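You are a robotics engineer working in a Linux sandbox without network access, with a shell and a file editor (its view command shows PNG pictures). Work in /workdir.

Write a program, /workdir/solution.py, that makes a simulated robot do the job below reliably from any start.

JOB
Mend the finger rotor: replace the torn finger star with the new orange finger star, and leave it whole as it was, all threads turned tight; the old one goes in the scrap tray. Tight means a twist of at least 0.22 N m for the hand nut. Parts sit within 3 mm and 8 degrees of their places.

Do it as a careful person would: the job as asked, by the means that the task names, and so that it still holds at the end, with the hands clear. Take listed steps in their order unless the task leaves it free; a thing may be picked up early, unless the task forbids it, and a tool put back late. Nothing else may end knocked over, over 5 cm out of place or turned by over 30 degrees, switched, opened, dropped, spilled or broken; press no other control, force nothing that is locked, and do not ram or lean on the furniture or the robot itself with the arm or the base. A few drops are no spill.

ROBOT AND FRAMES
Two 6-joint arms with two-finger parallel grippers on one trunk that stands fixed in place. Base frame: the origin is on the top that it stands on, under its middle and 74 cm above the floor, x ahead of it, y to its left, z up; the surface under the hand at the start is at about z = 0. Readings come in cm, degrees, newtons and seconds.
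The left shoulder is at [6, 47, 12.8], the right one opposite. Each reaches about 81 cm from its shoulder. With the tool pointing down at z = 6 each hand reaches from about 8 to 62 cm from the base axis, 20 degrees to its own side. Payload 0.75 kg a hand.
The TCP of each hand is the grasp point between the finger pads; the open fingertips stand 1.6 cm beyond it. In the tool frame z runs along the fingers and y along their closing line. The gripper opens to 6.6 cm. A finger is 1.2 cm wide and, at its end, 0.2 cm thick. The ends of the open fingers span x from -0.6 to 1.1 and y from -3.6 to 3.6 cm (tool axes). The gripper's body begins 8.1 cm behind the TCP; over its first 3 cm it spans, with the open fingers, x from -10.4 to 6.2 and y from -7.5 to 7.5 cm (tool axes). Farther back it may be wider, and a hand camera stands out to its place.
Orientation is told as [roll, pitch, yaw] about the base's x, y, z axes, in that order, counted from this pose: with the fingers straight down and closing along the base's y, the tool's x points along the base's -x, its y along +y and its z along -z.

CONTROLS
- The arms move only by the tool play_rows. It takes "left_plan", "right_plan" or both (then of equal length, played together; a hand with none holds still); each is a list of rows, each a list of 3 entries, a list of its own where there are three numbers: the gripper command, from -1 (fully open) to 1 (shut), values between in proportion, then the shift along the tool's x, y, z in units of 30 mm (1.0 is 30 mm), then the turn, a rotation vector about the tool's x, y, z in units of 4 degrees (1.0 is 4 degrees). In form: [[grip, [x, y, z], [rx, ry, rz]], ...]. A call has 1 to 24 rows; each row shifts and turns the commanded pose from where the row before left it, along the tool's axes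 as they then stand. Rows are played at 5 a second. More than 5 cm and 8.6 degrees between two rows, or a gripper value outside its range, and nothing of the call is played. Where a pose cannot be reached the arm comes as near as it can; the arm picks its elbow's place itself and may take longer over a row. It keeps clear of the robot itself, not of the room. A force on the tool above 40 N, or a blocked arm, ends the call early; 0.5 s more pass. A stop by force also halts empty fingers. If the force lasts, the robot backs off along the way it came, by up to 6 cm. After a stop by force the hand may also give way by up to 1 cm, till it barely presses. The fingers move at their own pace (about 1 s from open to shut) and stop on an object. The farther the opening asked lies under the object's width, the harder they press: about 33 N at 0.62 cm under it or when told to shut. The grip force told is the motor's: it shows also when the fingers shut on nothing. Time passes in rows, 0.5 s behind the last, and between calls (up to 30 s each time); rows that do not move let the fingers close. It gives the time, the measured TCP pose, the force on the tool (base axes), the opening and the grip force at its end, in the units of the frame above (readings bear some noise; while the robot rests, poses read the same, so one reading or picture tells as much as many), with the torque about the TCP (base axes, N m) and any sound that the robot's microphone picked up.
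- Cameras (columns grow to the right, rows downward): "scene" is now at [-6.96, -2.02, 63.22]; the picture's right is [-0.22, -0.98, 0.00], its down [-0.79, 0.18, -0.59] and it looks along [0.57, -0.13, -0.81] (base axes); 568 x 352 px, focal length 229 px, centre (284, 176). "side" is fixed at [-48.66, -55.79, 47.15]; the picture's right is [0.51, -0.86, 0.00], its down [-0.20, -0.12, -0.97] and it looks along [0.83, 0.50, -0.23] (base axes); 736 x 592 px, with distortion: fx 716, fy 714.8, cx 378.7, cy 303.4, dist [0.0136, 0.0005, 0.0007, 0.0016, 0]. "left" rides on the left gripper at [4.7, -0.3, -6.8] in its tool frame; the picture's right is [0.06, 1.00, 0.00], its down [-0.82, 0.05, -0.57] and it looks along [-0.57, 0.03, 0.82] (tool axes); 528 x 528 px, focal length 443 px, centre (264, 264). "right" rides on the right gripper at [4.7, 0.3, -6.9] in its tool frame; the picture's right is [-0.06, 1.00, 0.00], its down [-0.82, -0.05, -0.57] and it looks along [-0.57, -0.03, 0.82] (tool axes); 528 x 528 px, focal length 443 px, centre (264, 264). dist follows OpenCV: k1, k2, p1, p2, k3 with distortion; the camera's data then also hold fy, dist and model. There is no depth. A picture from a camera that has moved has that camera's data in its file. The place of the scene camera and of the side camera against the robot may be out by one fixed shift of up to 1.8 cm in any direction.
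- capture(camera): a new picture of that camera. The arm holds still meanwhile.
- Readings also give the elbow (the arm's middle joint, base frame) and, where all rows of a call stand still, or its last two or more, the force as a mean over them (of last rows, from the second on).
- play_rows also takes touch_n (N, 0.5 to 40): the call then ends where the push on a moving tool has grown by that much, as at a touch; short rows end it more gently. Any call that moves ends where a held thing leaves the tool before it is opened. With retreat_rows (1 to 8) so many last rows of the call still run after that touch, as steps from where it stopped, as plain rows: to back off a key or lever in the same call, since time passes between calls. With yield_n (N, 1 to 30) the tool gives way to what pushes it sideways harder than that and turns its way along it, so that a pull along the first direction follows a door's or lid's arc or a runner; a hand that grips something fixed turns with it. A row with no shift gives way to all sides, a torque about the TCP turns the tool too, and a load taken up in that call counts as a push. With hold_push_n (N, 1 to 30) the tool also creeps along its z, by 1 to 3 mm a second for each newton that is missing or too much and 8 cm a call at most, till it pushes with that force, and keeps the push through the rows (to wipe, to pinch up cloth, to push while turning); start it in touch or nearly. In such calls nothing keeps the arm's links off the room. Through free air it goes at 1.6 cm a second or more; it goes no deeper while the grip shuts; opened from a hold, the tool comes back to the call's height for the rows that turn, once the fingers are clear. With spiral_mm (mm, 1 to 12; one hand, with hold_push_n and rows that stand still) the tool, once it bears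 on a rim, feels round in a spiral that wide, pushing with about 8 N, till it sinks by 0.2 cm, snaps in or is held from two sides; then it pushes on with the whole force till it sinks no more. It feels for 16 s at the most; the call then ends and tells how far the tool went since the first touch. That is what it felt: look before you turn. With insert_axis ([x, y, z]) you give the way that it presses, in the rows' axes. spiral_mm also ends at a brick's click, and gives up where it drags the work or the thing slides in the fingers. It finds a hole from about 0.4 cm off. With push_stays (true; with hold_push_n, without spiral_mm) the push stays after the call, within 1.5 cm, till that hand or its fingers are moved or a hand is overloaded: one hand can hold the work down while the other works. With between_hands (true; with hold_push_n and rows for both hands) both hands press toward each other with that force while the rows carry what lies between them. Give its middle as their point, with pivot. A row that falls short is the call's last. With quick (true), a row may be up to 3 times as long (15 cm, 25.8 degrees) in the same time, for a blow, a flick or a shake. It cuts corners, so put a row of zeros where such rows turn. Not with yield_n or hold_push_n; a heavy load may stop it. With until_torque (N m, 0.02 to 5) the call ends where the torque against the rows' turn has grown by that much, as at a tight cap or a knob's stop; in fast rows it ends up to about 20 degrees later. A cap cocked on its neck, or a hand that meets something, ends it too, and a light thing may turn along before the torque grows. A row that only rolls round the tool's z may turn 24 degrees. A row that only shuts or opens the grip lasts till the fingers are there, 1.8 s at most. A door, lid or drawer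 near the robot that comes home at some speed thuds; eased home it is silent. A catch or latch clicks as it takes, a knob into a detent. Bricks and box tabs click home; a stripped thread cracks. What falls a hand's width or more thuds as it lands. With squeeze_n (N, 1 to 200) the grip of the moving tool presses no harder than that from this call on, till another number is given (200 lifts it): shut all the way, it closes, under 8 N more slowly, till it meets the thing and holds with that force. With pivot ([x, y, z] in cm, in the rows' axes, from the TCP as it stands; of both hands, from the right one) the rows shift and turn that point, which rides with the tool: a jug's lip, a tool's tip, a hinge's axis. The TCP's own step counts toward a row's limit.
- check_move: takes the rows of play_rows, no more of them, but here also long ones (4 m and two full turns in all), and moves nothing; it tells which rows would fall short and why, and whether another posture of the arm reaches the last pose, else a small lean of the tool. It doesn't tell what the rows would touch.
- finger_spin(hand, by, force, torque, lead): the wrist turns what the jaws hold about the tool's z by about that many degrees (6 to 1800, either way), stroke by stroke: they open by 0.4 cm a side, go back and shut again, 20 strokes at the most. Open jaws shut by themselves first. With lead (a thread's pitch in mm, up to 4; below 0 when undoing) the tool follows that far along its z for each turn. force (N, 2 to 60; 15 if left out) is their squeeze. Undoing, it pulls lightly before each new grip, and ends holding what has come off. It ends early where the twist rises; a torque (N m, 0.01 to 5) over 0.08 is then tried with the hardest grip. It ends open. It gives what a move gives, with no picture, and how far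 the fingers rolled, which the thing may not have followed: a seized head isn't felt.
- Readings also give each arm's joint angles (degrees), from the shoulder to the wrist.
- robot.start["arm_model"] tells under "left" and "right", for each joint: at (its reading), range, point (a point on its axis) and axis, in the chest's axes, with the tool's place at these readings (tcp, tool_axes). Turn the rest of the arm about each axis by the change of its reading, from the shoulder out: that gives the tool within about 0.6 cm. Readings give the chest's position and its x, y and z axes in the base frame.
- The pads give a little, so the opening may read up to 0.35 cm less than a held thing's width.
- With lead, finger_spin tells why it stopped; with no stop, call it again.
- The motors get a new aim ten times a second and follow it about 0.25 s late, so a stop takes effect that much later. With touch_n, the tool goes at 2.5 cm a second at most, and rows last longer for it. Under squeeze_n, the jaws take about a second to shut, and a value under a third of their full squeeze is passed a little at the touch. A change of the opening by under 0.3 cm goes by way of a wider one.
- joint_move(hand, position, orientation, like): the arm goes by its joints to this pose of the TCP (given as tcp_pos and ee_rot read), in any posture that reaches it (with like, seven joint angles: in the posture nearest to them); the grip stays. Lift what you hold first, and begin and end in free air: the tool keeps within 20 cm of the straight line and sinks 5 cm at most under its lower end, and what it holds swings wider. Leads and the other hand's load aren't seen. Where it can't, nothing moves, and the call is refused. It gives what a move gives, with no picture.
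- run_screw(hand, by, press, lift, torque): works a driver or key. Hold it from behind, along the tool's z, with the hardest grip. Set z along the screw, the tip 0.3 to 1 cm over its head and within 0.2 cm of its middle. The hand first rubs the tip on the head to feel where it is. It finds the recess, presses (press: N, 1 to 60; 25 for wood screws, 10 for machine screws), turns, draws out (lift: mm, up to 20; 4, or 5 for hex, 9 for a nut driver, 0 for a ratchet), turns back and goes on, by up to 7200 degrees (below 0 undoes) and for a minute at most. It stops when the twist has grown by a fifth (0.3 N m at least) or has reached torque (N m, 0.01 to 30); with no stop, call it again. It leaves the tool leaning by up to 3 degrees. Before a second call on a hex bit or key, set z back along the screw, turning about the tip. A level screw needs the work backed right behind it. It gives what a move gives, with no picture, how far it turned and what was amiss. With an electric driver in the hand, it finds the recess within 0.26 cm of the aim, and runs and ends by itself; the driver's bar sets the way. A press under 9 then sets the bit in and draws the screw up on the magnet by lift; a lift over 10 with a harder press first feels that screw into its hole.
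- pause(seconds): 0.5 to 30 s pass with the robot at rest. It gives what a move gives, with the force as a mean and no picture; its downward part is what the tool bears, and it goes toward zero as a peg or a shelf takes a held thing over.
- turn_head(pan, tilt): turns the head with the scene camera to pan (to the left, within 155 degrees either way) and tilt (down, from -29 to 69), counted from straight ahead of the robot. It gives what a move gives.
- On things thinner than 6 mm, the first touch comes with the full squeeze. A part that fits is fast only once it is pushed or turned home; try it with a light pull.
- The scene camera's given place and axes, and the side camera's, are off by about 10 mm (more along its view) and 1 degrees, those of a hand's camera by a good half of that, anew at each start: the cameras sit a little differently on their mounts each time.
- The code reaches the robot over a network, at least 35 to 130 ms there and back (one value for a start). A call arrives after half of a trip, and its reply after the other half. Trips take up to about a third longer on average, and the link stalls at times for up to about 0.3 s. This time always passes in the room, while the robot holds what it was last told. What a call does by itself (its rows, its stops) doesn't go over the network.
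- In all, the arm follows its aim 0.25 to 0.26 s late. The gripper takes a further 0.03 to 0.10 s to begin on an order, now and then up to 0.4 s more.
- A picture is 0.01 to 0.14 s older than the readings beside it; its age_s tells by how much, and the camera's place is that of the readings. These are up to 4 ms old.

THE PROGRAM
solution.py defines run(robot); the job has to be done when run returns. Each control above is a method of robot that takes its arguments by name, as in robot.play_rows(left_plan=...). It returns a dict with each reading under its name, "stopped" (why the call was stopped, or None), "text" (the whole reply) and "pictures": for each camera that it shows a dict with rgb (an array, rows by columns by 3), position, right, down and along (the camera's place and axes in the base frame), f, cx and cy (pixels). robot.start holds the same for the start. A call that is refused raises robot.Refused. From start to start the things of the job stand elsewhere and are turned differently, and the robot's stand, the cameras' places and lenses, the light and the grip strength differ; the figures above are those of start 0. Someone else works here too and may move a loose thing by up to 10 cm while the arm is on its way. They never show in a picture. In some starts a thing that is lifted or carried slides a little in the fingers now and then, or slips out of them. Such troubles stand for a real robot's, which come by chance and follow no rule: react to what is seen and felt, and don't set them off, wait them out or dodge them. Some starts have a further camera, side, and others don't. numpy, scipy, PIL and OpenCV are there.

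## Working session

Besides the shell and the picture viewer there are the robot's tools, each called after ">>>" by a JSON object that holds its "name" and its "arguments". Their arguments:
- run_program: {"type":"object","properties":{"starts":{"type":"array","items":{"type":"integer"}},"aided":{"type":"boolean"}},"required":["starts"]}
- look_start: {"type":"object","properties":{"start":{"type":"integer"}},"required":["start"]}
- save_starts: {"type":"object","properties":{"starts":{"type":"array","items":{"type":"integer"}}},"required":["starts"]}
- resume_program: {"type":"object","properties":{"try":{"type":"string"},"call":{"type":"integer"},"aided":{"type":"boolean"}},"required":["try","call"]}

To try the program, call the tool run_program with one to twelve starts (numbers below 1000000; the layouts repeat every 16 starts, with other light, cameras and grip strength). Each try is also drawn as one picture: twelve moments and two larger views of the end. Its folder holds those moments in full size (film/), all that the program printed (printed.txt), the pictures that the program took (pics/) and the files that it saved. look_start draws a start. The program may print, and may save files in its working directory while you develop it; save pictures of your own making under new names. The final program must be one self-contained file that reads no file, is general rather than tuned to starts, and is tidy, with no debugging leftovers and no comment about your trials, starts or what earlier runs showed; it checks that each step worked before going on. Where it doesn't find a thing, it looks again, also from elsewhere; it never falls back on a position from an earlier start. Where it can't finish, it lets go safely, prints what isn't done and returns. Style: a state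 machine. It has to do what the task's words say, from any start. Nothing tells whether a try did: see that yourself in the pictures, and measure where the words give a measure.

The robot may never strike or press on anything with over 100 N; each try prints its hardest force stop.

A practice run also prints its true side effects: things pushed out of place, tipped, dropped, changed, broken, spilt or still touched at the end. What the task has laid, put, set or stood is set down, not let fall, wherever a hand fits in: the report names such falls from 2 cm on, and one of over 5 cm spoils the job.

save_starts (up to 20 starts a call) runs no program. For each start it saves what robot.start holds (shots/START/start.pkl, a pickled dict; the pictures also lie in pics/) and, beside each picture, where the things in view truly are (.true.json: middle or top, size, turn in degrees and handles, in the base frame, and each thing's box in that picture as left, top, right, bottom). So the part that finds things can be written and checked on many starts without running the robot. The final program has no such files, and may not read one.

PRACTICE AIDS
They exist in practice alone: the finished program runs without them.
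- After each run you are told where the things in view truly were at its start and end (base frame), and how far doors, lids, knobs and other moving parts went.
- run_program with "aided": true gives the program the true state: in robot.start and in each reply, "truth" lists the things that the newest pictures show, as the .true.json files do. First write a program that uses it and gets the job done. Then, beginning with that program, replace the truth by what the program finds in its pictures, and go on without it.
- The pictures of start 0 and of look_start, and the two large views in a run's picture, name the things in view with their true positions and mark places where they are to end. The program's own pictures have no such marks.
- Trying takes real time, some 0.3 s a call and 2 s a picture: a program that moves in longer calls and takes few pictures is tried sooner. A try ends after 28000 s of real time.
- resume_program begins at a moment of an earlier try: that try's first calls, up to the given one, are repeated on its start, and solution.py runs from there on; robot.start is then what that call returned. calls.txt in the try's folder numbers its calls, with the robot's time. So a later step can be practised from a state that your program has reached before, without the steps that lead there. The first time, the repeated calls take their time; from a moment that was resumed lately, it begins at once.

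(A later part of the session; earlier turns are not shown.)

```bash
cd /workdir; ls; ls runs; wc -l src/*.py dev/*.py; cat dev/build.sh; cat dev/harness.py; cat src/p1_geom.py src/p2_shapes.py
```

```text
__pycache__
dev
pics
runs
shots
solution.py
src
start0
v
002_start0
003_start0
004_start1
004_start12
004_start3
004_start7
005_start0
005_start1
005_start12
005_start3
006_start0
006_start3
007_start0
008_start0
    99 src/p1_geom.py
   207 src/p2_shapes.py
   192 src/p3_vision.py
   116 src/p3b_find.py
   287 src/p4_arm.py
   145 src/p5_bench.py
   455 src/p6_job.py
    33 dev/base.py
    52 dev/bundle.py
    22 dev/common.py
     8 dev/e1.py
    22 dev/e2.py
    32 dev/e3.py
    37 dev/e4.py
    24 dev/e5.py
    39 dev/e6.py
    43 dev/harness.py
    29 dev/kin.py
    16 dev/lib.py
    15 dev/mont.py
    16 dev/t1.py
    12 dev/t10.py
    25 dev/t11.py
    10 dev/t2.py
    18 dev/t3.py
    20 dev/t4.py
    29 dev/t5.py
    59 dev/t6.py
    27 dev/t7.py
    16 dev/t8.py
    23 dev/t9.py
   194 dev/vis0.py
  2322 total
#!/bin/bash
# dev/build.sh [run call]  : development build, optionally replaying an earlier run
cd /workdir; (cat src/p*.py; [ -n "$1" ] && echo "REPLAY=('$1',$2)"; cat dev/harness.py) > solution.py; python3 -m py_compile solution.py


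# ======================================================= development harness
import pickle, time, traceback, os
np.set_printoptions(precision=2, suppress=True, linewidth=200)
_log = []
_notes = open("notes.txt", "w")
_replay = pickle.load(open('/workdir/runs/%s/log.pkl' % REPLAY[0], 'rb'))[:REPLAY[1] + 1] if 'REPLAY' in globals() else []
def dbg(*a):
    print('[%d]' % (len(_log) - 1), *a, file=_notes, flush=True)
def d6(A, B):
    return difference(A, B) * [1, 1, 1, 1 / DEG, 1 / DEG, 1 / DEG]
def p6(T):
    return d6(T, pose())
class _Log:
    def __init__(s, robot):
        s.robot, s.start, s.Refused = robot, _replay[0][2] if _replay else robot.start, robot.Refused
        _log.append(('start', {}, s.start))
    def __getattr__(s, n):
        def f(**kw):
            if len(_log) < len(_replay):
                assert _replay[len(_log)][0] == n, ('replay differs', len(_log), n)
                _log.append(_replay[len(_log)]); return _log[-1][2]
            r = getattr(s.robot, n)(**kw); _log.append((n, kw, r))
            side = kw.get('hand') or ('left' if 'left_plan' in kw else 'right' if 'right_plan' in kw else None)
            if side and n != 'check_move':
                extra = [l for l in r['text'].split('\n') if not l.startswith(('time', 'left_', 'right_', 'chest', 'head', 'left joints', 'right joints'))]
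                dbg('   .', '' if n == 'play_rows' else n, side[0], len(kw.get(side + '_plan', [])), {k: v for k, v in kw.items() if not k.endswith('_plan') and k != 'hand'} or '', 't', r['time'], r[side + '_tcp_pos'], r[side + '_ee_rot'],
                    'F', r[side + '_ft_force'], 'T', r[side + '_ft_torque'], 'w', r[side + '_width'], r[side + '_grasp_force'], 'STOP ' + str(r['stopped']) if r['stopped'] else '', [e for e in extra if not e.startswith('stopped')] or '')
            return r
        return f
_run = run
def run(robot):
    t = time.time()
    try:
        _run(_Log(robot))
    except Exception:
        dbg(traceback.format_exc()); print(traceback.format_exc()[-600:])
    dbg('real %.0f s, cpu %.0f s' % (time.time() - t, time.process_time()))
    pickle.dump(_log, open('log.pkl', 'wb'))
def tr(name):
    n = {'new star': 'orange finger star', 'green star': 'green finger star', 'torn star': 'torn finger star'}.get(name, name)
    return [(t['centre'], t['yaw'], t['tilt']) for t in _log[-1][2].get('truth', []) if t['name'] == n and not (abs(t['centre'][0] - 23.5) < .2 and t['centre'][2] < 10.5 and t['centre'][2] > 4)]
"""Mend the finger rotor: swap its torn finger star for the new orange one.

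Lengths are in cm; angles are in radians unless a name or call says degrees.
Poses are 4 x 4 matrices in the base frame. A part's own frame has its origin
in the middle of its underside, z up its bore and x toward a corner of its hub.
"""
import itertools
from collections import namedtuple

import cv2
import numpy as np
from scipy.optimize import least_squares
from scipy.spatial.transform import Rotation

# ---------------------------------------------------------------- geometry

DEG = np.pi / 180
UP = np.array([0.0, 0.0, 1.0])
TOOL_DOWN = np.diag([-1.0, 1.0, -1.0])


def pose(p=(0, 0, 0), R=None):
    T = np.eye(4)
    T[:3, 3] = p
    if R is not None:
        T[:3, :3] = R
    return T


def inv(T):
    return pose(-T[:3, :3].T @ T[:3, 3], T[:3, :3].T)


def apply(T, X):
    return np.asarray(X, float) @ T[:3, :3].T + T[:3, 3]


def unit(v):
    return v / np.maximum(np.linalg.norm(v, axis=-1, keepdims=True), 1e-9)


def turn(rotvec):
    return Rotation.from_rotvec(rotvec).as_matrix()


def upright(p, yaw=0.0):
    return pose(p, turn(yaw * UP))


def tool_down(p, yaw):
    """A tool that points down, its camera looking along the heading yaw."""
    return upright(p, yaw) @ pose(R=TOOL_DOWN)


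def yaw_of(T):
    return np.arctan2(-T[0, 1], T[1, 1])


def tilt_of(T):
    return np.arccos(np.clip(T[2, 2], -1, 1))


def shifted(T, d):
    return pose(d) @ T


def at_height(T, z):
    return shifted(T, (0, 0, z - T[2, 3]))


def twist(x, pivot=np.zeros(3)):
    """The motion that shifts the pivot by x[:3] and turns about it by x[3:]."""
    R = turn(x[3:])
    return pose(pivot + x[:3] - R @ pivot, R)


def difference(A, B):
    """Shift and rotation vector that take pose B to pose A."""
    return np.r_[A[:3, 3] - B[:3, 3], Rotation.from_matrix(A[:3, :3] @ B[:3, :3].T).as_rotvec()]


def spread(flat, height, tilt_deg, yaw_deg):
    """Standard deviations for the six freedoms of a pose."""
    return np.array([flat, flat, height, tilt_deg * DEG, tilt_deg * DEG, yaw_deg * DEG])


def wrap(angle, period=2 * np.pi):
    return (angle + period / 2) % period - period / 2


def heading(angle):
    return np.array([np.cos(angle), np.sin(angle), 0.0])


def apart(A, B):
    """Distance between two poses, seen from above."""
    return np.linalg.norm(A[:2, 3] - B[:2, 3])


# ------------------------------------------------------------------ shapes
# A shape tells its outline as seen from an eye (points, their tangents, the way
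# out of the body, the tint inside) and which points it hides from that eye.

ANY, GREEN, WARM, BLUE, RED, DARK, PALE = range(7)


def hexagon(across_flats):
    return circle(across_flats / np.sqrt(3), 6)


def circle(radius, n=48, lobe=0.0):
    a = np.arange(n) * 2 * np.pi / n
    return (radius + lobe * np.cos(6 * a))[:, None] * np.c_[np.cos(a), np.sin(a)]


def rectangle(a, b):
    return np.array([[a, b], [-a, b], [-a, -b], [a, -b]]) / 2


def behind_solid(normals, offsets, eye, points):
    """Whether the sight lines to the points pass through a convex solid."""
    along = (points - eye) @ normals.T
    along[np.abs(along) < 1e-9] = 1e-9
    t = (offsets - normals @ eye) / along
    enter = np.where(along < 0, t, 0).max(1).clip(min=0)
    return enter < np.where(along > 0, t, 1).min(1).clip(max=1)


class Outline:
    """Collects outline samples."""

    def __init__(self):
        self.rows = []

    def add(self, points, tangent, out, tint):
        self.rows.append((points, np.broadcast_to(tangent, points.shape),
                          np.broadcast_to(out, points.shape), np.full(len(points), tint)))

    def arrays(self):
        return [np.concatenate(column) for column in zip(*self.rows)]


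class Rod:
    """One tapered finger of a star."""
    ROOT, TIP, HEIGHT = 1.8, 7.5, 0.625

    def __init__(self, angle, tint, length=TIP):
        self.way, self.tint, self.length = heading(angle), tint, length

    def spine(self, r):
        return self.HEIGHT * UP + np.multiply.outer(r, self.way)

    def radius(self, r):
        return np.interp(r, [self.ROOT, self.TIP], [0.532, 0.364])

    def edges(self, eye):
        found = Outline()
        r = np.arange(self.ROOT + 0.6, self.length - 0.3, 0.31)
        end = self.spine(self.length)
        side = unit(np.cross(self.way, end - eye))
        for s in (side, -side):
            found.add(self.spine(r) + np.outer(self.radius(r), s), self.way, s, self.tint)
        if self.length == self.TIP:
            sight = unit(end - eye)
            out = unit(self.way - (self.way @ sight) * sight)
            across = np.cross(self.way, side)
            across *= np.sign(across @ out)
            tip = max(end + 0.285 * across, end - 0.2 * self.way + 0.364 * across, key=lambda p: p @ out)
            found.add(np.tile(tip, (3, 1)), side, out, self.tint)
        return found.arrays()

    def hides(self, eye, points):
        sight, origin = unit(points - eye), eye - self.HEIGHT * UP
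        b = sight @ self.way
        r = (origin @ self.way - b * (sight @ origin)) / np.maximum(1 - b * b, 1e-6)
        r = r.clip(self.ROOT, self.length - 0.2)
        nearest = self.spine(r) - eye
        t = (nearest * sight).sum(1)
        gap = np.linalg.norm(nearest - t[:, None] * sight, axis=1)
        return (gap < self.radius(r) + 0.1) & (t < np.linalg.norm(points - eye, axis=1) - 0.1)


class Prism:
    """A polygon drawn out along z; one of many corners counts as round."""

    def __init__(self, corners, low, high, tint, bore=None, crease=False, centre=(0, 0)):
        self.corners, self.low, self.high = corners + centre, low, high
        self.tint, self.bore, self.crease = tint, bore, crease
        hull = corners if len(corners) <= 8 else circle(np.linalg.norm(corners, axis=1).mean(), 16)
        normals = self.normals(hull)
        self.planes = np.vstack([self.lifted(normals, 0), UP, -UP])
        self.offsets = np.r_[(normals * (hull + centre)).sum(1), high, -low] - 0.02

    @staticmethod
    def normals(corners):
        side = np.roll(corners, -1, 0) - corners
        return unit(np.c_[side[:, 1], -side[:, 0]])

    @staticmethod
    def lifted(flat, z):
        return np.c_[flat, np.full(len(flat), z)]

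    @classmethod
    def rim(cls, corners):
        """Samples round a polygon, with their outward normals."""
        normals = cls.normals(corners)
        if len(corners) > 8:
            return corners, unit(normals + np.roll(normals, 1, 0))
        side = np.roll(corners, -1, 0) - corners
        counts = np.clip(np.linalg.norm(side, axis=1) / 0.3, 2, 20).astype(int)
        k = np.repeat(np.arange(len(corners)), counts)
        u = np.concatenate([np.linspace(0.15, 0.85, n) for n in counts])
        return corners[k] + u[:, None] * side[k], normals[k]

    def edges(self, eye):
        found = Outline()

        def add_rim(p, n, z, rise, tint):
            found.add(self.lifted(p, z), np.cross(UP, self.lifted(n, 0)), self.lifted(n, rise), tint)

        p, n = self.rim(self.corners)
        front = ((eye[:2] - p) * n).sum(1) > 0
        for z, rise in ((self.high, 1), (self.low, -1)):
            face_seen = (eye[2] - z) * rise > 0
            add_rim(p[front != face_seen], n[front != face_seen], z, rise, self.tint)
            if face_seen and self.crease:
                add_rim(p[front], n[front], z, 0, ANY)
            if face_seen and self.bore is not None:
                add_rim(*self.rim(self.bore), z, 0, ANY)
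        facing = ((eye[:2] - self.corners) * self.normals(self.corners)).sum(1) > 0
        heights = np.linspace(self.low + 0.2, self.high - 0.2, max(2, int((self.high - self.low) / 0.4)))
        for corner in self.corners[facing != np.roll(facing, 1)]:
            found.add(np.c_[np.tile(corner, (len(heights), 1)), heights], UP,
                      np.r_[corner - self.corners.mean(0), 0], self.tint)
        return found.arrays()

    def hides(self, eye, points):
        return behind_solid(self.planes, self.offsets, eye, points)


class Jaw:
    """One wedge-shaped finger of a gripper, in the tool frame."""
    TIP, FAR, NEAR, THICK = 1.6, -0.2, 0.794, 0.174
    FAR_SLOPE, NEAR_SLOPE, INNER_SLOPE, OUTER_SLOPE = 0.361, 0.197, 0.1, 0.448

    def __init__(self, side, opening):
        self.side, self.half = side, opening / 2 - 0.005

    def edges(self, eye):
        s, found = self.side, Outline()
        far = np.array([self.FAR, s * self.half, self.TIP])
        outer = np.array([self.NEAR, s * (self.half + self.THICK), self.TIP])
        for start, run, out, n in (
                (far, np.array([self.NEAR - self.FAR, 0, 0]), [0, -s, 1.0], 12),
                (far, 5 * np.array([-self.FAR_SLOPE, s * self.INNER_SLOPE, -1]), [-1.0, -s, 0], 25),
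                (outer, 2.5 * np.array([self.NEAR_SLOPE, s * self.OUTER_SLOPE, -1]), [1.0, s, 0], 25)):
            found.add(start + np.outer(np.linspace(0.1, 0.9, n), run), unit(run), out, DARK)
        return found.arrays()

    def hides(self, eye, points):
        s = self.side
        normals = np.array([[0, 0, 1], [-1, 0, self.FAR_SLOPE], [1, 0, self.NEAR_SLOPE],
                            [0, -s, -self.INNER_SLOPE], [0, s, self.OUTER_SLOPE]])
        offsets = normals[:, 2] * self.TIP + [0, -self.FAR, self.NEAR, -self.half, self.half + self.THICK]
        return behind_solid(normals, offsets + 0.08, eye, points)


def jaws(opening):
    return [Jaw(-1, opening), Jaw(1, opening)]


def star(tint, first_deg, length=Rod.TIP):
    fingers = [Rod((first_deg + 60 * k) * DEG, tint, length) for k in range(6)]
    return [Prism(hexagon(3.6), 0, 2.4, tint, hexagon(1.79))] + fingers


# height, radius: its size; width: between the jaws; pinch: height of the fingertips on it;
# hexed: whether it has six sides to be gripped by
Kind = namedtuple("Kind", "shapes tint height radius width pinch hexed")
KINDS = {
    "hand nut": Kind([Prism(circle(1.98, 72, 0.132), 0.69, 2.19, DARK, circle(0.63, 16)),
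                      Prism(circle(1.28, 24), 0, 0.69, ANY)], DARK, 2.3, 2.1, 3.75, 0.95, True),
    "pressure ring": Kind([Prism(circle(2.4), 0, 1.0, ANY, circle(1.035, 24), crease=True)],
                          PALE, 1.0, 2.4, 4.8, 0.3, False),
    "green star": Kind(star(GREEN, 0), GREEN, 2.4, 7.5, 3.6, 1.3, True),
    "spacer": Kind([Prism(circle(1.91), 0, 1.6, PALE, circle(1.03, 24))], PALE, 1.6, 1.9, 3.8, 0.6, False),
    "torn star": Kind(star(WARM, 30), WARM, 2.4, 7.5, 3.6, 1.4, True),
    "new star": Kind(star(WARM, 30), WARM, 2.4, 7.5, 3.6, 1.4, True),
}

# The height of each part's underside on the rotor.
SEATS = {"torn star": 11.0, "new star": 11.0, "spacer": 13.4, "green star": 15.0,
         "pressure ring": 17.4, "hand nut": 18.4}
THREAD_TOP, SHAFT_TOP, PITCH = 19.6, 19.8, 0.175
SHAFT = [Prism(hexagon(1.7), 11.0, 17.9, ANY), Prism(circle(0.6, 16), 17.9, SHAFT_TOP, ANY)]
TRAY_SIDE, TRAY_RIM, TRAY_FLOOR = 20.0, 3.5, 0.4
TRAY = [Prism(rectangle(TRAY_SIDE, TRAY_SIDE), 0.3, TRAY_RIM, RED)]

PLATE = [Prism(rectangle(9.9, 13.84), 0, 1.18, BLUE)] + [
    Prism(hexagon(1.18), 1.18, 1.75, ANY, centre=(x, y)) for x in (-3.6, 3.6) for y in (-5.5, 5.5)]
ROTOR_FOOT = [(PLATE, pose())] + [(KINDS[name].shapes, pose((0, 0, z))) for name, z in (
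    ("new star", 3.0), ("spacer", 5.4), ("green star", 7.0), ("spacer", 9.4))]


def rotor_model(stack):
    return ROTOR_FOOT + [(KINDS[name].shapes, pose((0, 0, SEATS[name]))) for name in stack]
```

```bash
cd /workdir; cat src/p3_vision.py src/p3b_find.py
```

```text
# ------------------------------------------------------------------ vision
# An item is a list of shapes with a pose; a model is a list of items.

Fit = namedtuple("Fit", "pose quality count covariance")


class Picture:
    """A white-balanced picture with a tint for each pixel, and the camera's pose."""

    def __init__(self, shot, camera=None):
        self.f, self.centre = shot["f"], np.array([shot["cx"], shot["cy"]]) - 0.5
        self.camera = self.told_pose(shot) if camera is None else camera
        rgb = shot["rgb"].astype(np.float32)
        some = rgb[::4, ::4].reshape(-1, 3)
        top = some.max(1)
        grey = some[(top > 50) & (top < 245) & (top - some.min(1) < 0.25 * top)]
        white = np.median(grey, 0) if len(grey) > 100 else np.float32(140)
        self.rgb = cv2.GaussianBlur(rgb / white, (0, 0), 0.7)
        self.hue, saturation, value = cv2.split(cv2.cvtColor(self.rgb, cv2.COLOR_RGB2HSV))
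        chroma = saturation * value
        vivid = (saturation > 0.4) & (chroma >= 0.12)
        self.tint = np.zeros(value.shape, np.uint8)
        self.tint[(saturation < 0.3) & (value >= 0.5)] = PALE
        self.tint[(value < 0.5) & (chroma < 0.12)] = DARK
        for tint, low, high in ((RED, -1, 11), (WARM, 11, 42), (GREEN, 95, 165), (BLUE, 190, 240), (RED, 345, 361)):
            self.tint[vivid & (self.hue >= low) & (self.hue < high)] = tint
        self.size = np.array(value.shape[::-1])

    @staticmethod
    def told_pose(shot):
        axes = np.array([shot["right"], shot["down"], shot["along"]]).T
        return pose(shot["position"], Rotation.from_matrix(axes).as_matrix())

    @property
    def eye(self):
        return self.camera[:3, 3]

    def project(self, points):
        local = apply(inv(self.camera), points)
        return local[..., :2] / np.maximum(local[..., 2:], 0.5) * self.f + self.centre

    def ground(self, pixels, z):
        """Where the sight lines through the pixels meet the height z."""
        flat = (np.asarray(pixels, float) - self.centre) / self.f
        sight = np.concatenate([flat, np.ones_like(flat[..., :1])], -1) @ self.camera[:3, :3].T
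        return self.eye + sight * ((z - self.eye[2]) / np.minimum(sight[..., 2:], -1e-3))

    def within(self, pixels, margin=0):
        return ((pixels >= margin) & (pixels <= self.size - 1 - margin)).all(-1)

    def lookup(self, image, pixels):
        """An image's values at the pixels, zero outside."""
        at = np.rint(pixels).clip(0, self.size - 1).astype(int)
        return image[at[..., 1], at[..., 0]] * self.within(pixels)

    def mask(self, tint, blur):
        return cv2.GaussianBlur((self.tint == tint).astype(np.float32), (0, 0), blur)

    def directions(self, points, tangents, outs):
        """Pixels of outline samples, with their unit tangents and outward normals."""
        pixels = self.project(points)
        tangent = unit(self.project(points + 0.01 * tangents) - pixels)
        normal = np.c_[tangent[:, 1], -tangent[:, 0]]
        normal *= np.sign(((self.project(points + 0.01 * outs) - pixels) * normal).sum(1))[:, None]
        return pixels, tangent, normal

    def nearest_edges(self, pixels, tangent, normal, tints, reach):
        """For each sample the offset of the likeliest edge along its normal, and a weight."""
        steps = np.arange(-reach - 3, reach + 4.0)
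        grid = (pixels[:, None] + steps[:, None] * normal[:, None]).astype(np.float32)
        aside = tangent[:, None].astype(np.float32)
        profile = sum(cv2.remap(self.rgb, grid + k * aside, None, cv2.INTER_LINEAR,
                                borderMode=cv2.BORDER_REPLICATE) for k in (-1, 0, 1)) / 3
        seen = cv2.remap(self.tint, grid, None, cv2.INTER_NEAREST, borderMode=cv2.BORDER_REPLICATE)
        slope = np.linalg.norm(profile[:, 2:] - profile[:, :-2], axis=2)
        before, here, after = slope[:, 1:-3], slope[:, 2:-2], slope[:, 3:-1]
        wanted = tints[:, None]
        suits = np.where(wanted == ANY, 0.6, (seen[:, :-6] == wanted) * np.where(seen[:, 6:] == wanted, 0.25, 1))
        score = ((here >= before) & (here >= after) & (here > 0.04)) * suits * np.minimum(here, 0.35)
        score *= np.exp(-0.5 * (steps[3:-3] / reach) ** 2)
        best = np.arange(len(pixels)), score.argmax(1)
        a, b, c = before[best], here[best], after[best]
        offset = steps[best[1] + 3] + (0.5 * (a - c) / np.minimum(a - 2 * b + c, -1e-6)).clip(-1, 1)
        return offset, np.clip(score[best] / 0.2, 0, 1)


def placed(model, T):
    return [(shapes, T @ where) for shapes, where in model]


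def hidden(model, eye, points):
    covered = np.zeros(len(points), bool)
    for shapes, T in model:
        local_eye, local = apply(inv(T), eye), apply(inv(T), points)
        for shape in shapes:
            covered |= shape.hides(local_eye, local)
    return covered


def outline(model, eye, blockers=()):
    """The outline samples of a model that neither it nor the blockers hide."""
    singles = [([shape], T) for shapes, T in model for shape in shapes]
    found, owners = Outline(), []
    for k, ((shape,), T) in enumerate(singles):
        points, tangents, outs, tints = shape.edges(apply(inv(T), eye))
        found.rows.append((apply(T, points), tangents @ T[:3, :3].T, outs @ T[:3, :3].T, tints))
        owners += [k] * len(points)
    columns, owners = found.arrays(), np.array(owners)
    covered = hidden(blockers, eye, columns[0])
    for k, single in enumerate(singles):
        covered |= hidden([single], eye, columns[0]) & (owners != k)
    return [column[~covered] for column in columns]


def fit(picture, model, T, sigma, reaches=(8, 5, 3, 2, 2), blockers=(), height=0.0):
    """Refine the model's pose T on the picture's edges.

    sigma says how far the pose may be off, about the point so high on the model's axis.
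    The quality is the share of the visible outline that lies on edges.
    """
    pivot, prior, x = apply(T, height * UP), np.diag(1 / np.square(sigma)), np.zeros(6)
    for reach in reaches:
        points, tangents, outs, tints = outline(placed(model, twist(x, pivot) @ T), picture.eye, blockers)
        pixels, tangent, normal = picture.directions(points, tangents, outs)
        local = apply(inv(picture.camera), points)
        keep = picture.within(pixels, 4) & (local[:, 2] > 2)
        if keep.sum() < 10:
            return Fit(T, 0.0, 0, np.linalg.inv(prior))
        points, local, normal = points[keep], local[keep], normal[keep]
        offset, weight = picture.nearest_edges(pixels[keep], tangent[keep], normal, tints[keep], reach)
        pull = np.c_[normal, -(normal * local[:, :2]).sum(1) / local[:, 2]] * picture.f / local[:, 2:]
        pull = pull @ picture.camera[:3, :3].T
        J, step = np.c_[pull, np.cross(points - pivot - x[:3], pull)], np.zeros(6)
        for scale in (reach, reach / 2, max(0.6, reach / 4), max(0.6, reach / 4)):
            w = weight / (1 + ((offset - J @ step) / scale) ** 2) ** 2 / 1.5 ** 2
            information = J.T @ (J * w[:, None]) + prior
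            step = np.linalg.solve(information, J.T @ (w * offset) - prior @ x)
        x = np.r_[x[:3] + step[:3], Rotation.from_matrix(turn(step[3:]) @ turn(x[3:])).as_rotvec()]
    good = (weight > 0.1) & (np.abs(offset - J @ step) < 1.2)
    return Fit(twist(x, pivot) @ T, good.mean(), int(good.sum()), np.linalg.inv(information))


def grid(*axes):
    return np.stack(np.meshgrid(*axes, indexing="ij"), -1).reshape(-1, len(axes))


def span(half, step):
    return np.arange(-half, half + step / 2, step)


def colour_probes(model):
    """Points in the coloured bodies of a model, with their tints."""
    points, tints = [], []
    for shapes, T in model:
        for shape in shapes:
            if isinstance(shape, Rod):
                inside = shape.spine(np.linspace(2.5, shape.length - 0.2, 7))
            elif shape.tint == BLUE:
                inside = shape.lifted(0.93 * shape.rim(shape.corners)[0][::2], shape.high)
            else:
                continue
            points.append(apply(T, inside))
            tints += [shape.tint] * len(inside)
    return np.vstack(points), np.array(tints)


def sweep(picture, model, T, shifts, yaws, blur):
    """The shift and turn of the model that puts most of it on its colours, with that share."""
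    points, tints = colour_probes(model)
    masks = {tint: picture.mask(tint, blur) for tint in set(tints)}
    best = (-1.0, T)
    for yaw in yaws:
        turned = T @ upright((0, 0, 0), yaw)
        pixels = picture.project(apply(turned, points) + shifts[:, None])
        score = sum(picture.lookup(mask, pixels[:, tints == tint]).sum(1) for tint, mask in masks.items())
        if score.max() / len(points) > best[0]:
            best = (score.max() / len(points), shifted(turned, shifts[score.argmax()]))
    return best


def fit_mount(shot, told_mount, opening):
    """Where a hand camera truly sits in its tool frame, judged by the jaws in its picture."""
    picture, model = Picture(shot, told_mount), [(jaws(opening), pose())]
    points, tangents, outs, _ = outline(model, picture.eye)
    normal = picture.directions(points, tangents, outs)[2]
    shifts = grid(span(1.6, 0.1), span(1.6, 0.1), span(2.25, 0.25)) @ told_mount[:3, :3].T
    pixels, dark = picture.project(points[::2] + shifts[:, None]), picture.mask(DARK, 3)
    inner, outer = pixels - 5 * normal[::2], pixels + 5 * normal[::2]
    score = ((picture.lookup(dark, inner) - picture.lookup(dark, outer)) * picture.within(outer)).sum(1)
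    return fit(picture, model, pose(shifts[score.argmax()]), spread(1, 1, 1, 1), (12, 8, 5, 3, 2, 2))


# ------------------------------------------------------------------ finders
# They redraw a picture as seen from above and slide a pattern over it.

CELL = 0.2
PLAN_X, PLAN_Y = np.arange(-12, 68, CELL), np.arange(-64, 64, CELL)


def plan_view(picture, image, z):
    """The image laid on the height z; its rows run along x and its columns along y."""
    points = grid(PLAN_X, PLAN_Y, [z])
    pixels = picture.project(points)
    seen = picture.within(pixels) & ((points - picture.eye) @ picture.camera[:3, 2] > 1)
    shape = len(PLAN_X), len(PLAN_Y)
    view = cv2.remap(image, pixels.astype(np.float32).reshape(*shape, 2), None, cv2.INTER_LINEAR,
                     borderMode=cv2.BORDER_REPLICATE)
    return view, seen.reshape(shape)


def pattern_plane(radius):
    """The cells round a pattern's middle, as complex numbers."""
    steps = np.arange(-round(radius / CELL), round(radius / CELL) + 1) * CELL
    return steps[:, None] + 1j * steps


def slide(view, pattern):
    return cv2.filter2D(view.astype(np.float32), -1, pattern.astype(np.float32), borderType=cv2.BORDER_CONSTANT)


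def balanced(inside, outside):
    return inside / inside.sum() - outside / outside.sum()


def peaks(scores, yaws, count):
    """The best places in score maps that stand for the yaws, as (score, pose)."""
    best, which, found = np.max(scores, 0), np.argmax(scores, 0), []
    for _ in range(count):
        i, j = np.unravel_index(best.argmax(), best.shape)
        found.append((best[i, j], upright((PLAN_X[i], PLAN_Y[j], 0), yaws[which[i, j]])))
        cv2.circle(best, (int(j), int(i)), int(3 / CELL), -9, -1)
    return found


def star_places(picture, kind, count):
    view, seen = plan_view(picture, picture.mask(kind.tint, 0.6), Rod.HEIGHT)
    plane, first = pattern_plane(9), np.angle(complex(*kind.shapes[1].way[:2]))
    r, yaws, scores = np.abs(plane), np.arange(15) * 4 * DEG, []
    for yaw in yaws:
        aside = r * np.abs(np.sin(wrap(np.angle(plane) - yaw - first, 60 * DEG)))
        scores.append(slide(view * seen, balanced((aside < 0.45) & (r < 7.4), (aside > 1) & (r > 3.5) & (r < 9))))
    return peaks(scores, yaws, count)


def disc_places(picture, kind, count):
    body = kind.shapes[0]
    grey = cv2.GaussianBlur(picture.rgb.mean(2), (0, 0), 0.6)
    view, seen = plan_view(picture, grey, body.high)
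    along_x, along_y = np.gradient(cv2.GaussianBlur(view, (0, 0), 0.7))
    slope = (along_x + 1j * along_y) * seen
    field = slope ** 2 / (np.abs(slope) ** 2 + 0.012 ** 2)
    plane = pattern_plane(3.4)
    r, outer, bore = np.abs(plane), *(np.linalg.norm(rim, axis=1).mean() for rim in (body.corners, body.bore))
    rims = np.exp(-((r - outer) / CELL) ** 2) + (kind.tint == PALE) * np.exp(-((r - bore) / CELL) ** 2)
    pattern = rims / rims.sum() * np.exp(2j * np.angle(plane))
    score = slide(field.real, pattern.real) + slide(field.imag, pattern.imag)
    face = (r > bore + 0.2) & (r < outer - 0.2)
    score *= slide(plan_view(picture, picture.mask(kind.tint, 0.6), body.high)[0] * seen, face / face.sum())
    return peaks([score], [0.0], count)


def likely_places(picture, name, count=4):
    """Where a part may lie on the table, best first."""
    kind = KINDS[name]
    is_star = len(kind.shapes) > 2
    found = (star_places if is_star else disc_places)(picture, kind, count)
    return [T for score, T in found if score > 0.25]


def find_tray(picture):
    """The scrap tray's pose, or None."""
    view, seen = plan_view(picture, picture.mask(RED, 0.6), TRAY_RIM / 2)
    plane, yaws, scores = pattern_plane(18), np.arange(-45, 45, 5) * DEG, []
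    for yaw in yaws:
        turned = plane * np.exp(-1j * yaw)
        out = np.maximum(np.abs(turned.real), np.abs(turned.imag)) - TRAY_SIDE / 2
        scores.append(slide((view - 0.5) * seen, balanced((out < 0) & (out > -2.5), (out > 0) & (out < 2.5))))
    (score, T), = peaks(scores, yaws, 1)
    if score < 0.4:
        return None
    return fit(picture, [(TRAY, pose())], T, spread(1.5, 0.05, 0.1, 6), (14, 8, 5, 3)).pose


def find_rotor(picture, stack):
    """The rotor's fit in a picture of the whole table, or None."""
    view, seen = plan_view(picture, picture.mask(BLUE, 0.6), 1.2)
    green = plan_view(picture, picture.mask(GREEN, 0.6), 7.6)[0] * seen
    r = np.abs(pattern_plane(14))
    score = slide(view * seen, balanced(r < 7, (r > 10) & (r < 14))) * slide(green, (r < 8) / (r < 8).sum())
    (_, T), = peaks([score], [0.0], 1)
    model = rotor_model(stack)
    _, T = sweep(picture, model, T, grid(span(5, 0.5), span(5, 0.5), [0]), np.arange(-90, 90, 5) * DEG, 1.5)
    _, T = sweep(picture, model, T, grid(span(1, 0.25), span(1, 0.25), span(3, 1)), span(4, 2) * DEG, 1)
    found = fit(picture, model, T, spread(1, 1.5, 1.5, 3), (3, 2, 2), height=8)
    return found if found.quality > 0.4 else None


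def blots(picture, balls):
    """A mask of the balls (x, y, z, radius) in the picture."""
    mask = np.zeros(picture.tint.shape, np.uint8)
    depths = (balls[:, :3] - picture.eye) @ picture.camera[:3, 2]
    for pixel, depth, radius in zip(picture.project(balls[:, :3]), depths, balls[:, 3]):
        if depth > radius:
            stretch = np.hypot(1, np.linalg.norm(pixel - picture.centre) / picture.f)
            cv2.circle(mask, tuple(int(c) for c in pixel), int(radius / depth * picture.f * min(stretch, 1.5)), 1, -1)
    return mask
```

```bash
cd /workdir; cat src/p4_arm.py
```

```text
# -------------------------------------------------------------------- arms

class Trouble(Exception):
    """A step did not work."""


class Chain:
    """The kinematics of one arm, as the robot's own model gives them."""

    def __init__(self, start, side):
        model = start["arm_model"][side]
        self.moving = [k for k, (low, high) in enumerate(model["range"]) if high > low]
        chest = pose(start["chest position"], Rotation.from_matrix(np.array(start["chest axes"]).T).as_matrix())
        self.rest = np.radians(model["at"])[self.moving]
        self.limits = np.radians(model["range"])[self.moving]
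        self.points = apply(chest, model["point"])[self.moving]
        self.axes = unit(np.array(model["axis"])[self.moving]) @ chest[:3, :3].T
        self.tool = chest @ pose(model["tcp"], Rotation.from_matrix(np.array(model["tool_axes"]).T).as_matrix())
        self.shoulder = self.points[1]
        self.upper, self.fore, self.hand = (np.linalg.norm(b - a) for a, b in (
            self.points[[1, 2]], self.points[[2, 4]], (self.points[4], self.tool[:3, 3])))
        self.rest_angles = self.planar(self.tool)

    def forward(self, q):
        """The tool's pose and the Jacobian at the joint angles q."""
        T, points, axes = np.eye(4), [], []
        for point, axis, R in zip(self.points, self.axes, turn(self.axes * (q - self.rest)[:, None])):
            points.append(apply(T, point))
            axes.append(T[:3, :3] @ axis)
            T = T @ pose(point - R @ point, R)
        T = T @ self.tool
        return T, np.c_[np.cross(axes, T[:3, 3] - np.array(points)), axes].T

    def planar(self, T):
        """Joint angles for a tool that points about down, each up to a constant; None out of reach."""
        upper, fore = self.upper, self.fore
        wrist = T[:3, 3] - self.hand * T[:3, 2] - self.shoulder
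        reach = np.linalg.norm(wrist)
        if reach > upper + fore - 0.3 or np.hypot(*wrist[:2]) < 12:
            return None
        bearing = np.arctan2(wrist[1], wrist[0])
        bend = np.arccos((reach ** 2 - upper ** 2 - fore ** 2) / (2 * upper * fore))
        lean = np.arccos(wrist[2] / reach) - np.arctan2(fore * np.sin(bend), upper + fore * np.cos(bend))
        pitch = np.arctan2(T[:3, 2] @ heading(bearing), T[2, 2]) % (2 * np.pi)
        return np.array([bearing * np.sign(self.axes[0, 2]), lean, bend, 0, pitch - lean - bend,
                         (yaw_of(T) - bearing) * np.sign(self.axes[5, 2])])

    def guess(self, T, margin=4 * DEG):
        """Joint angles near those of the pose; None where the arm cannot take it."""
        angles = self.planar(T)
        if angles is None:
            return None
        q = wrap(self.rest + angles - self.rest_angles)
        return q if ((q > self.limits[:, 0] + margin) & (q < self.limits[:, 1] - margin)).all() else None

    def bearing(self, p):
        return np.arctan2(*(p - self.shoulder)[1::-1])

    def ceiling(self, p):
        """The greatest height at which the tool can point down over the point."""
        room = (self.upper + self.fore - 0.9) ** 2 - np.square((p - self.shoulder)[:2]).sum()
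        return self.shoulder[2] + np.sqrt(room) - self.hand if room > 0 else -np.inf

    def bones(self, q):
        """The shoulder, the elbow, the wrist and the TCP."""
        T = self.forward(q)[0]
        wrist = T[:3, 3] - self.hand * T[:3, 2]
        turned = turn(self.axes[0] * (q - self.rest)[0]) @ turn(self.axes[1] * (q - self.rest)[1])
        return np.array([self.shoulder, self.shoulder + turned @ (self.points[2] - self.shoulder), wrist, T[:3, 3]])

    def solve(self, T, q):
        for _ in range(20):
            now, J = self.forward(q)
            error = difference(T, now)
            if np.abs(error).max() < 1e-4:
                break
            step = np.linalg.solve(J.T @ J + 1e-6 * np.eye(6), J.T @ error)
            q = q + step * min(1, 0.3 / np.abs(step).max())
        return q


class Arm:
    """One arm, moved in true poses.

    The joints' zero errors and the camera's mount come from the calibration. Friction gives each
    joint a dead band; the place of the command within it is tracked and taken up ahead of a move.
    """
    DEAD_BAND = np.array([0.17, 1.1, 0.42, 0.2, 0.3, 0.33]) * DEG
    STIFFNESS = np.array([1.5, 1.6, 2.9, 0.25, 0.75, 0.12]) / DEG
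    SAG = np.array([0, 1.2, 0.4, 0, 0, 0]) * DEG
    FULL_OPENING = 6.6

    def __init__(self, robot, side):
        self.robot, self.side, self.chain = robot, side, Chain(robot.start, side)
        self.zero_error, self.slack, self.grip = np.zeros(6), np.zeros(6), -1.0
        self.note(robot.start)
        self.told_mount = inv(self.chain.forward(self.q)[0]) @ Picture.told_pose(robot.start["pictures"][side])
        self.mount = self.told_mount
        self.load, self.in_hand = None, None

    def note(self, reply):
        """Take in the readings of a reply."""
        side, self.reply = self.side, reply
        axes = Rotation.from_euler("xyz", reply[side + "_ee_rot"], degrees=True).as_matrix() @ TOOL_DOWN
        angles = np.radians(reply[side + "_joint angles"])[self.chain.moving]
        self.q = self.chain.solve(pose(reply[side + "_tcp_pos"], axes), angles)
        self.opening = reply[side + "_width"]

    def feel_slack(self):
        """Judge the commands' places in their dead bands by the motors' torques."""
        T, J = self.chain.forward(self.q)
        force, torque = (np.array(self.reply[self.side + name]) for name in ("_ft_force", "_ft_torque"))
        at_wrist = J[:3, :3] + np.cross(J[3:, :3].T, -20 * T[:3, 2]).T
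        torques = np.r_[force @ at_wrist / 100, torque @ J[3:, 3:]]
        self.slack = np.clip(-torques / self.STIFFNESS, -self.DEAD_BAND, self.DEAD_BAND)

    @property
    def tool(self):
        return self.chain.forward(self.q + self.zero_error)[0]

    @property
    def jaws(self):
        return [(jaws(self.opening), self.tool)]

    @property
    def blockers(self):
        """What the hand and its load hide from the camera."""
        return self.jaws + ([(KINDS[self.load].shapes, self.tool @ self.in_hand)] if self.load else [])

    def reaches(self, T):
        return T[2, 3] <= self.chain.ceiling(T[:3, 3]) and self.chain.guess(T) is not None

    def joints_for(self, T):
        q = self.chain.guess(T, margin=0)
        if q is None:
            raise Trouble(f"the {self.side} arm cannot reach {np.round(T[:3, 3], 1)}")
        return self.chain.solve(T, q) - self.zero_error

    def look(self):
        shot = self.robot.capture(camera=self.side)["pictures"][self.side]
        return Picture(shot, self.tool @ self.mount)

    def call(self, control, **arguments):
        """A control that moves the command in ways of its own."""
        self.note(getattr(self.robot, control)(**arguments))
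        self.feel_slack()
        return self.reply

    def still(self, rows):
        return [[self.grip, [0, 0, 0], [0, 0, 0]]] * rows

    def play(self, rows, **options):
        self.note(self.robot.play_rows(**{self.side + "_plan": rows}, **options))
        return self.reply["stopped"]

    def follow(self, path, rest=1, **options):
        """Drive the joints through a list of angles, one row each. Gives why it stopped early, if so."""
        while path:
            chunk, path = path[:22], path[22:]
            start, slack, last = self.q, self.slack, self.q
            commands = [self.chain.forward(start + slack - self.SAG)[0]]
            for q in chunk:
                slack = np.clip(slack + (q - last) * self.DEAD_BAND / (0.02 * DEG), -self.DEAD_BAND, self.DEAD_BAND)
                commands.append(self.chain.forward(q + slack - self.SAG)[0])
                last = q
            steps = [difference(inv(a) @ b, pose()) for a, b in zip(commands, commands[1:])]
            rows = []
            for step in steps:
                n = int(np.ceil(max(np.linalg.norm(step[:3]) / 4.9, np.linalg.norm(step[3:]) / (8.4 * DEG), 1e-6)))
                rows += [[self.grip, (step[:3] / 3 / n).tolist(), (step[3:] / (4 * DEG) / n).tolist()]] * n
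            rows += [] if path else self.still(rest)
            for k in range(0, len(rows), 24):
                if self.play(rows[k:k + 24], **options):
                    self.feel_slack()
                    return self.reply["stopped"]
            self.slack = np.clip(last + slack - self.q, -self.DEAD_BAND, self.DEAD_BAND)
        return None

    def line(self, T, step=3.5):
        """Joint angles along the straight way to the pose."""
        here, goal = self.tool, self.joints_for(T)
        distance = np.linalg.norm(T[:3, 3] - here[:3, 3])
        fine = [self.chain.forward(self.q + (goal - self.q) * u)[0] for u in np.linspace(0, 1, 5)]
        swing = sum(np.linalg.norm(difference(a, b)[3:]) for a, b in zip(fine, fine[1:]))
        n = int(np.ceil(max(distance / step, swing / (7.2 * DEG), 1e-6)))
        path = []
        for u in np.arange(1, n + 1) / n:
            q = self.q + (goal - self.q) * u + self.zero_error
            on_line = pose(here[:3, 3] + (T[:3, 3] - here[:3, 3]) * u, self.chain.forward(q)[0][:3, :3])
            path.append(self.chain.solve(on_line, q) - self.zero_error)
        return path

    def drive(self, path, **options):
        stopped = self.follow(path, **options)
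        if stopped:
            raise Trouble(f"the {self.side} arm was {stopped}")

    def move(self, T, step=3.5, **options):
        self.drive(self.line(T, step), **options)

    def glide(self, poses):
        """Go through closely spaced poses, leaving out those that a row can span."""
        kept = [self.tool]
        for T, following in zip(poses, poses[1:]):
            step = difference(following, kept[-1])
            if np.linalg.norm(step[:3]) > 3.5 or np.linalg.norm(step[3:]) > 7.5 * DEG:
                kept.append(T)
        self.drive([self.joints_for(T) for T in kept[1:] + poses[-1:]])

    def settle(self, T, tolerance, ahead=2.5, tries=8):
        """Creep up on the pose until the point so far ahead of the TCP is within the tolerance.

        Joints that have little to do are left at rest, and the others make up for them.
        """
        target = T @ pose(ahead * UP)
        for _ in range(tries):
            now, J = self.chain.forward(self.q + self.zero_error)
            error = difference(target, now @ pose(ahead * UP)) / tolerance
            if np.abs(error).max() <= 1:
                return True
            J[:3] += np.cross(J[3:].T, ahead * now[:3, 2]).T
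            J /= tolerance[:, None]
            free, step = list(range(6)), np.linalg.solve(J, error)
            for joint in (1, 2, 5, 0, 3, 4):
                fewer = [k for k in free if k != joint]
                trial = np.zeros(6)
                trial[fewer] = np.linalg.lstsq(J[:, fewer], error, rcond=None)[0] if fewer else []
                if np.abs(error - J @ trial).max() < 0.6:
                    free, step = fewer, trial
            self.drive([self.q + step])
        return False

    def ease_down(self, T, pushes=3):
        """Go down to the pose in short steps. Gives how far above it the hand is held up."""
        for _ in range(pushes):
            if self.tool[2, 3] - T[2, 3] < 0.1:
                break
            self.move(at_height(T, max(T[2, 3], self.tool[2, 3] - 0.6)), step=0.3)
        return self.tool[2, 3] - T[2, 3]

    def roll(self, angle, step=24 * DEG, **options):
        """Turn the hand about its own axis, anticlockwise as seen from above."""
        n = int(np.ceil(abs(angle) / step))
        stopped = self.play([[self.grip, [0, 0, 0], [0, 0, -angle / n / (4 * DEG)]]] * n, **options)
        if stopped:
            self.feel_slack()
        return stopped

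    def set_jaws(self, opening, **options):
        self.grip = float(np.clip(1 - 2 * opening / self.FULL_OPENING, -1, 1))
        self.play(self.still(1), **options)


class Calibration:
    """Joint zero errors, camera mounts and the rotor's pose, from pictures of the jaws and the rotor."""
    PRIOR = np.r_[np.array([1.2, 0.6, 0.6, 2.5, 2.0, 2.5]) * DEG, spread(0.7, 0.7, 0.4, 0.4)]

    def __init__(self, arms, rotor):
        self.arms, self.rough_rotor, self.rotor = arms, rotor, rotor
        self.x, self.sights = np.zeros(3 + 12 * len(arms)), []

    def unpack(self, x, arm):
        own = x[3 + 12 * self.arms.index(arm):][:12]
        rotor = self.rough_rotor @ upright((x[0], x[1], 0), x[2])
        return rotor, own[:6], arm.told_mount @ twist(own[6:])

    def add(self, arm, picture, found, height=None):
        """Add a fit of the rotor (about the point so high on its axis), or of the jaws."""
        floor = spread(0.01, 0.01, 0.1, 0.1) if height is None else spread(0.03, 0.03, 0.08, 0.08)
        weight = np.linalg.inv(np.linalg.cholesky(found.covariance + np.diag(floor ** 2)))
        self.sights.append((arm, arm.q, inv(picture.camera) @ found.pose, height, weight))
        self.x = least_squares(self.misfit, self.x, loss="soft_l1", f_scale=3, max_nfev=12).x
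        for each in self.arms:
            self.rotor, each.zero_error, each.mount = self.unpack(self.x, each)

    def misfit(self, x):
        rows = [x / np.r_[3, 3, 10 * DEG, np.tile(self.PRIOR, len(self.arms))]]
        for arm, q, seen, height, weight in self.sights:
            rotor, zero_error, mount = self.unpack(x, arm)
            if height is None:
                rows.append(weight @ difference(mount @ seen, pose()))
            else:
                camera, up = arm.chain.forward(q + zero_error)[0] @ mount, pose(height * UP)
                rows.append(weight @ difference(camera @ seen @ up, rotor @ up))
        return np.concatenate(rows)
```

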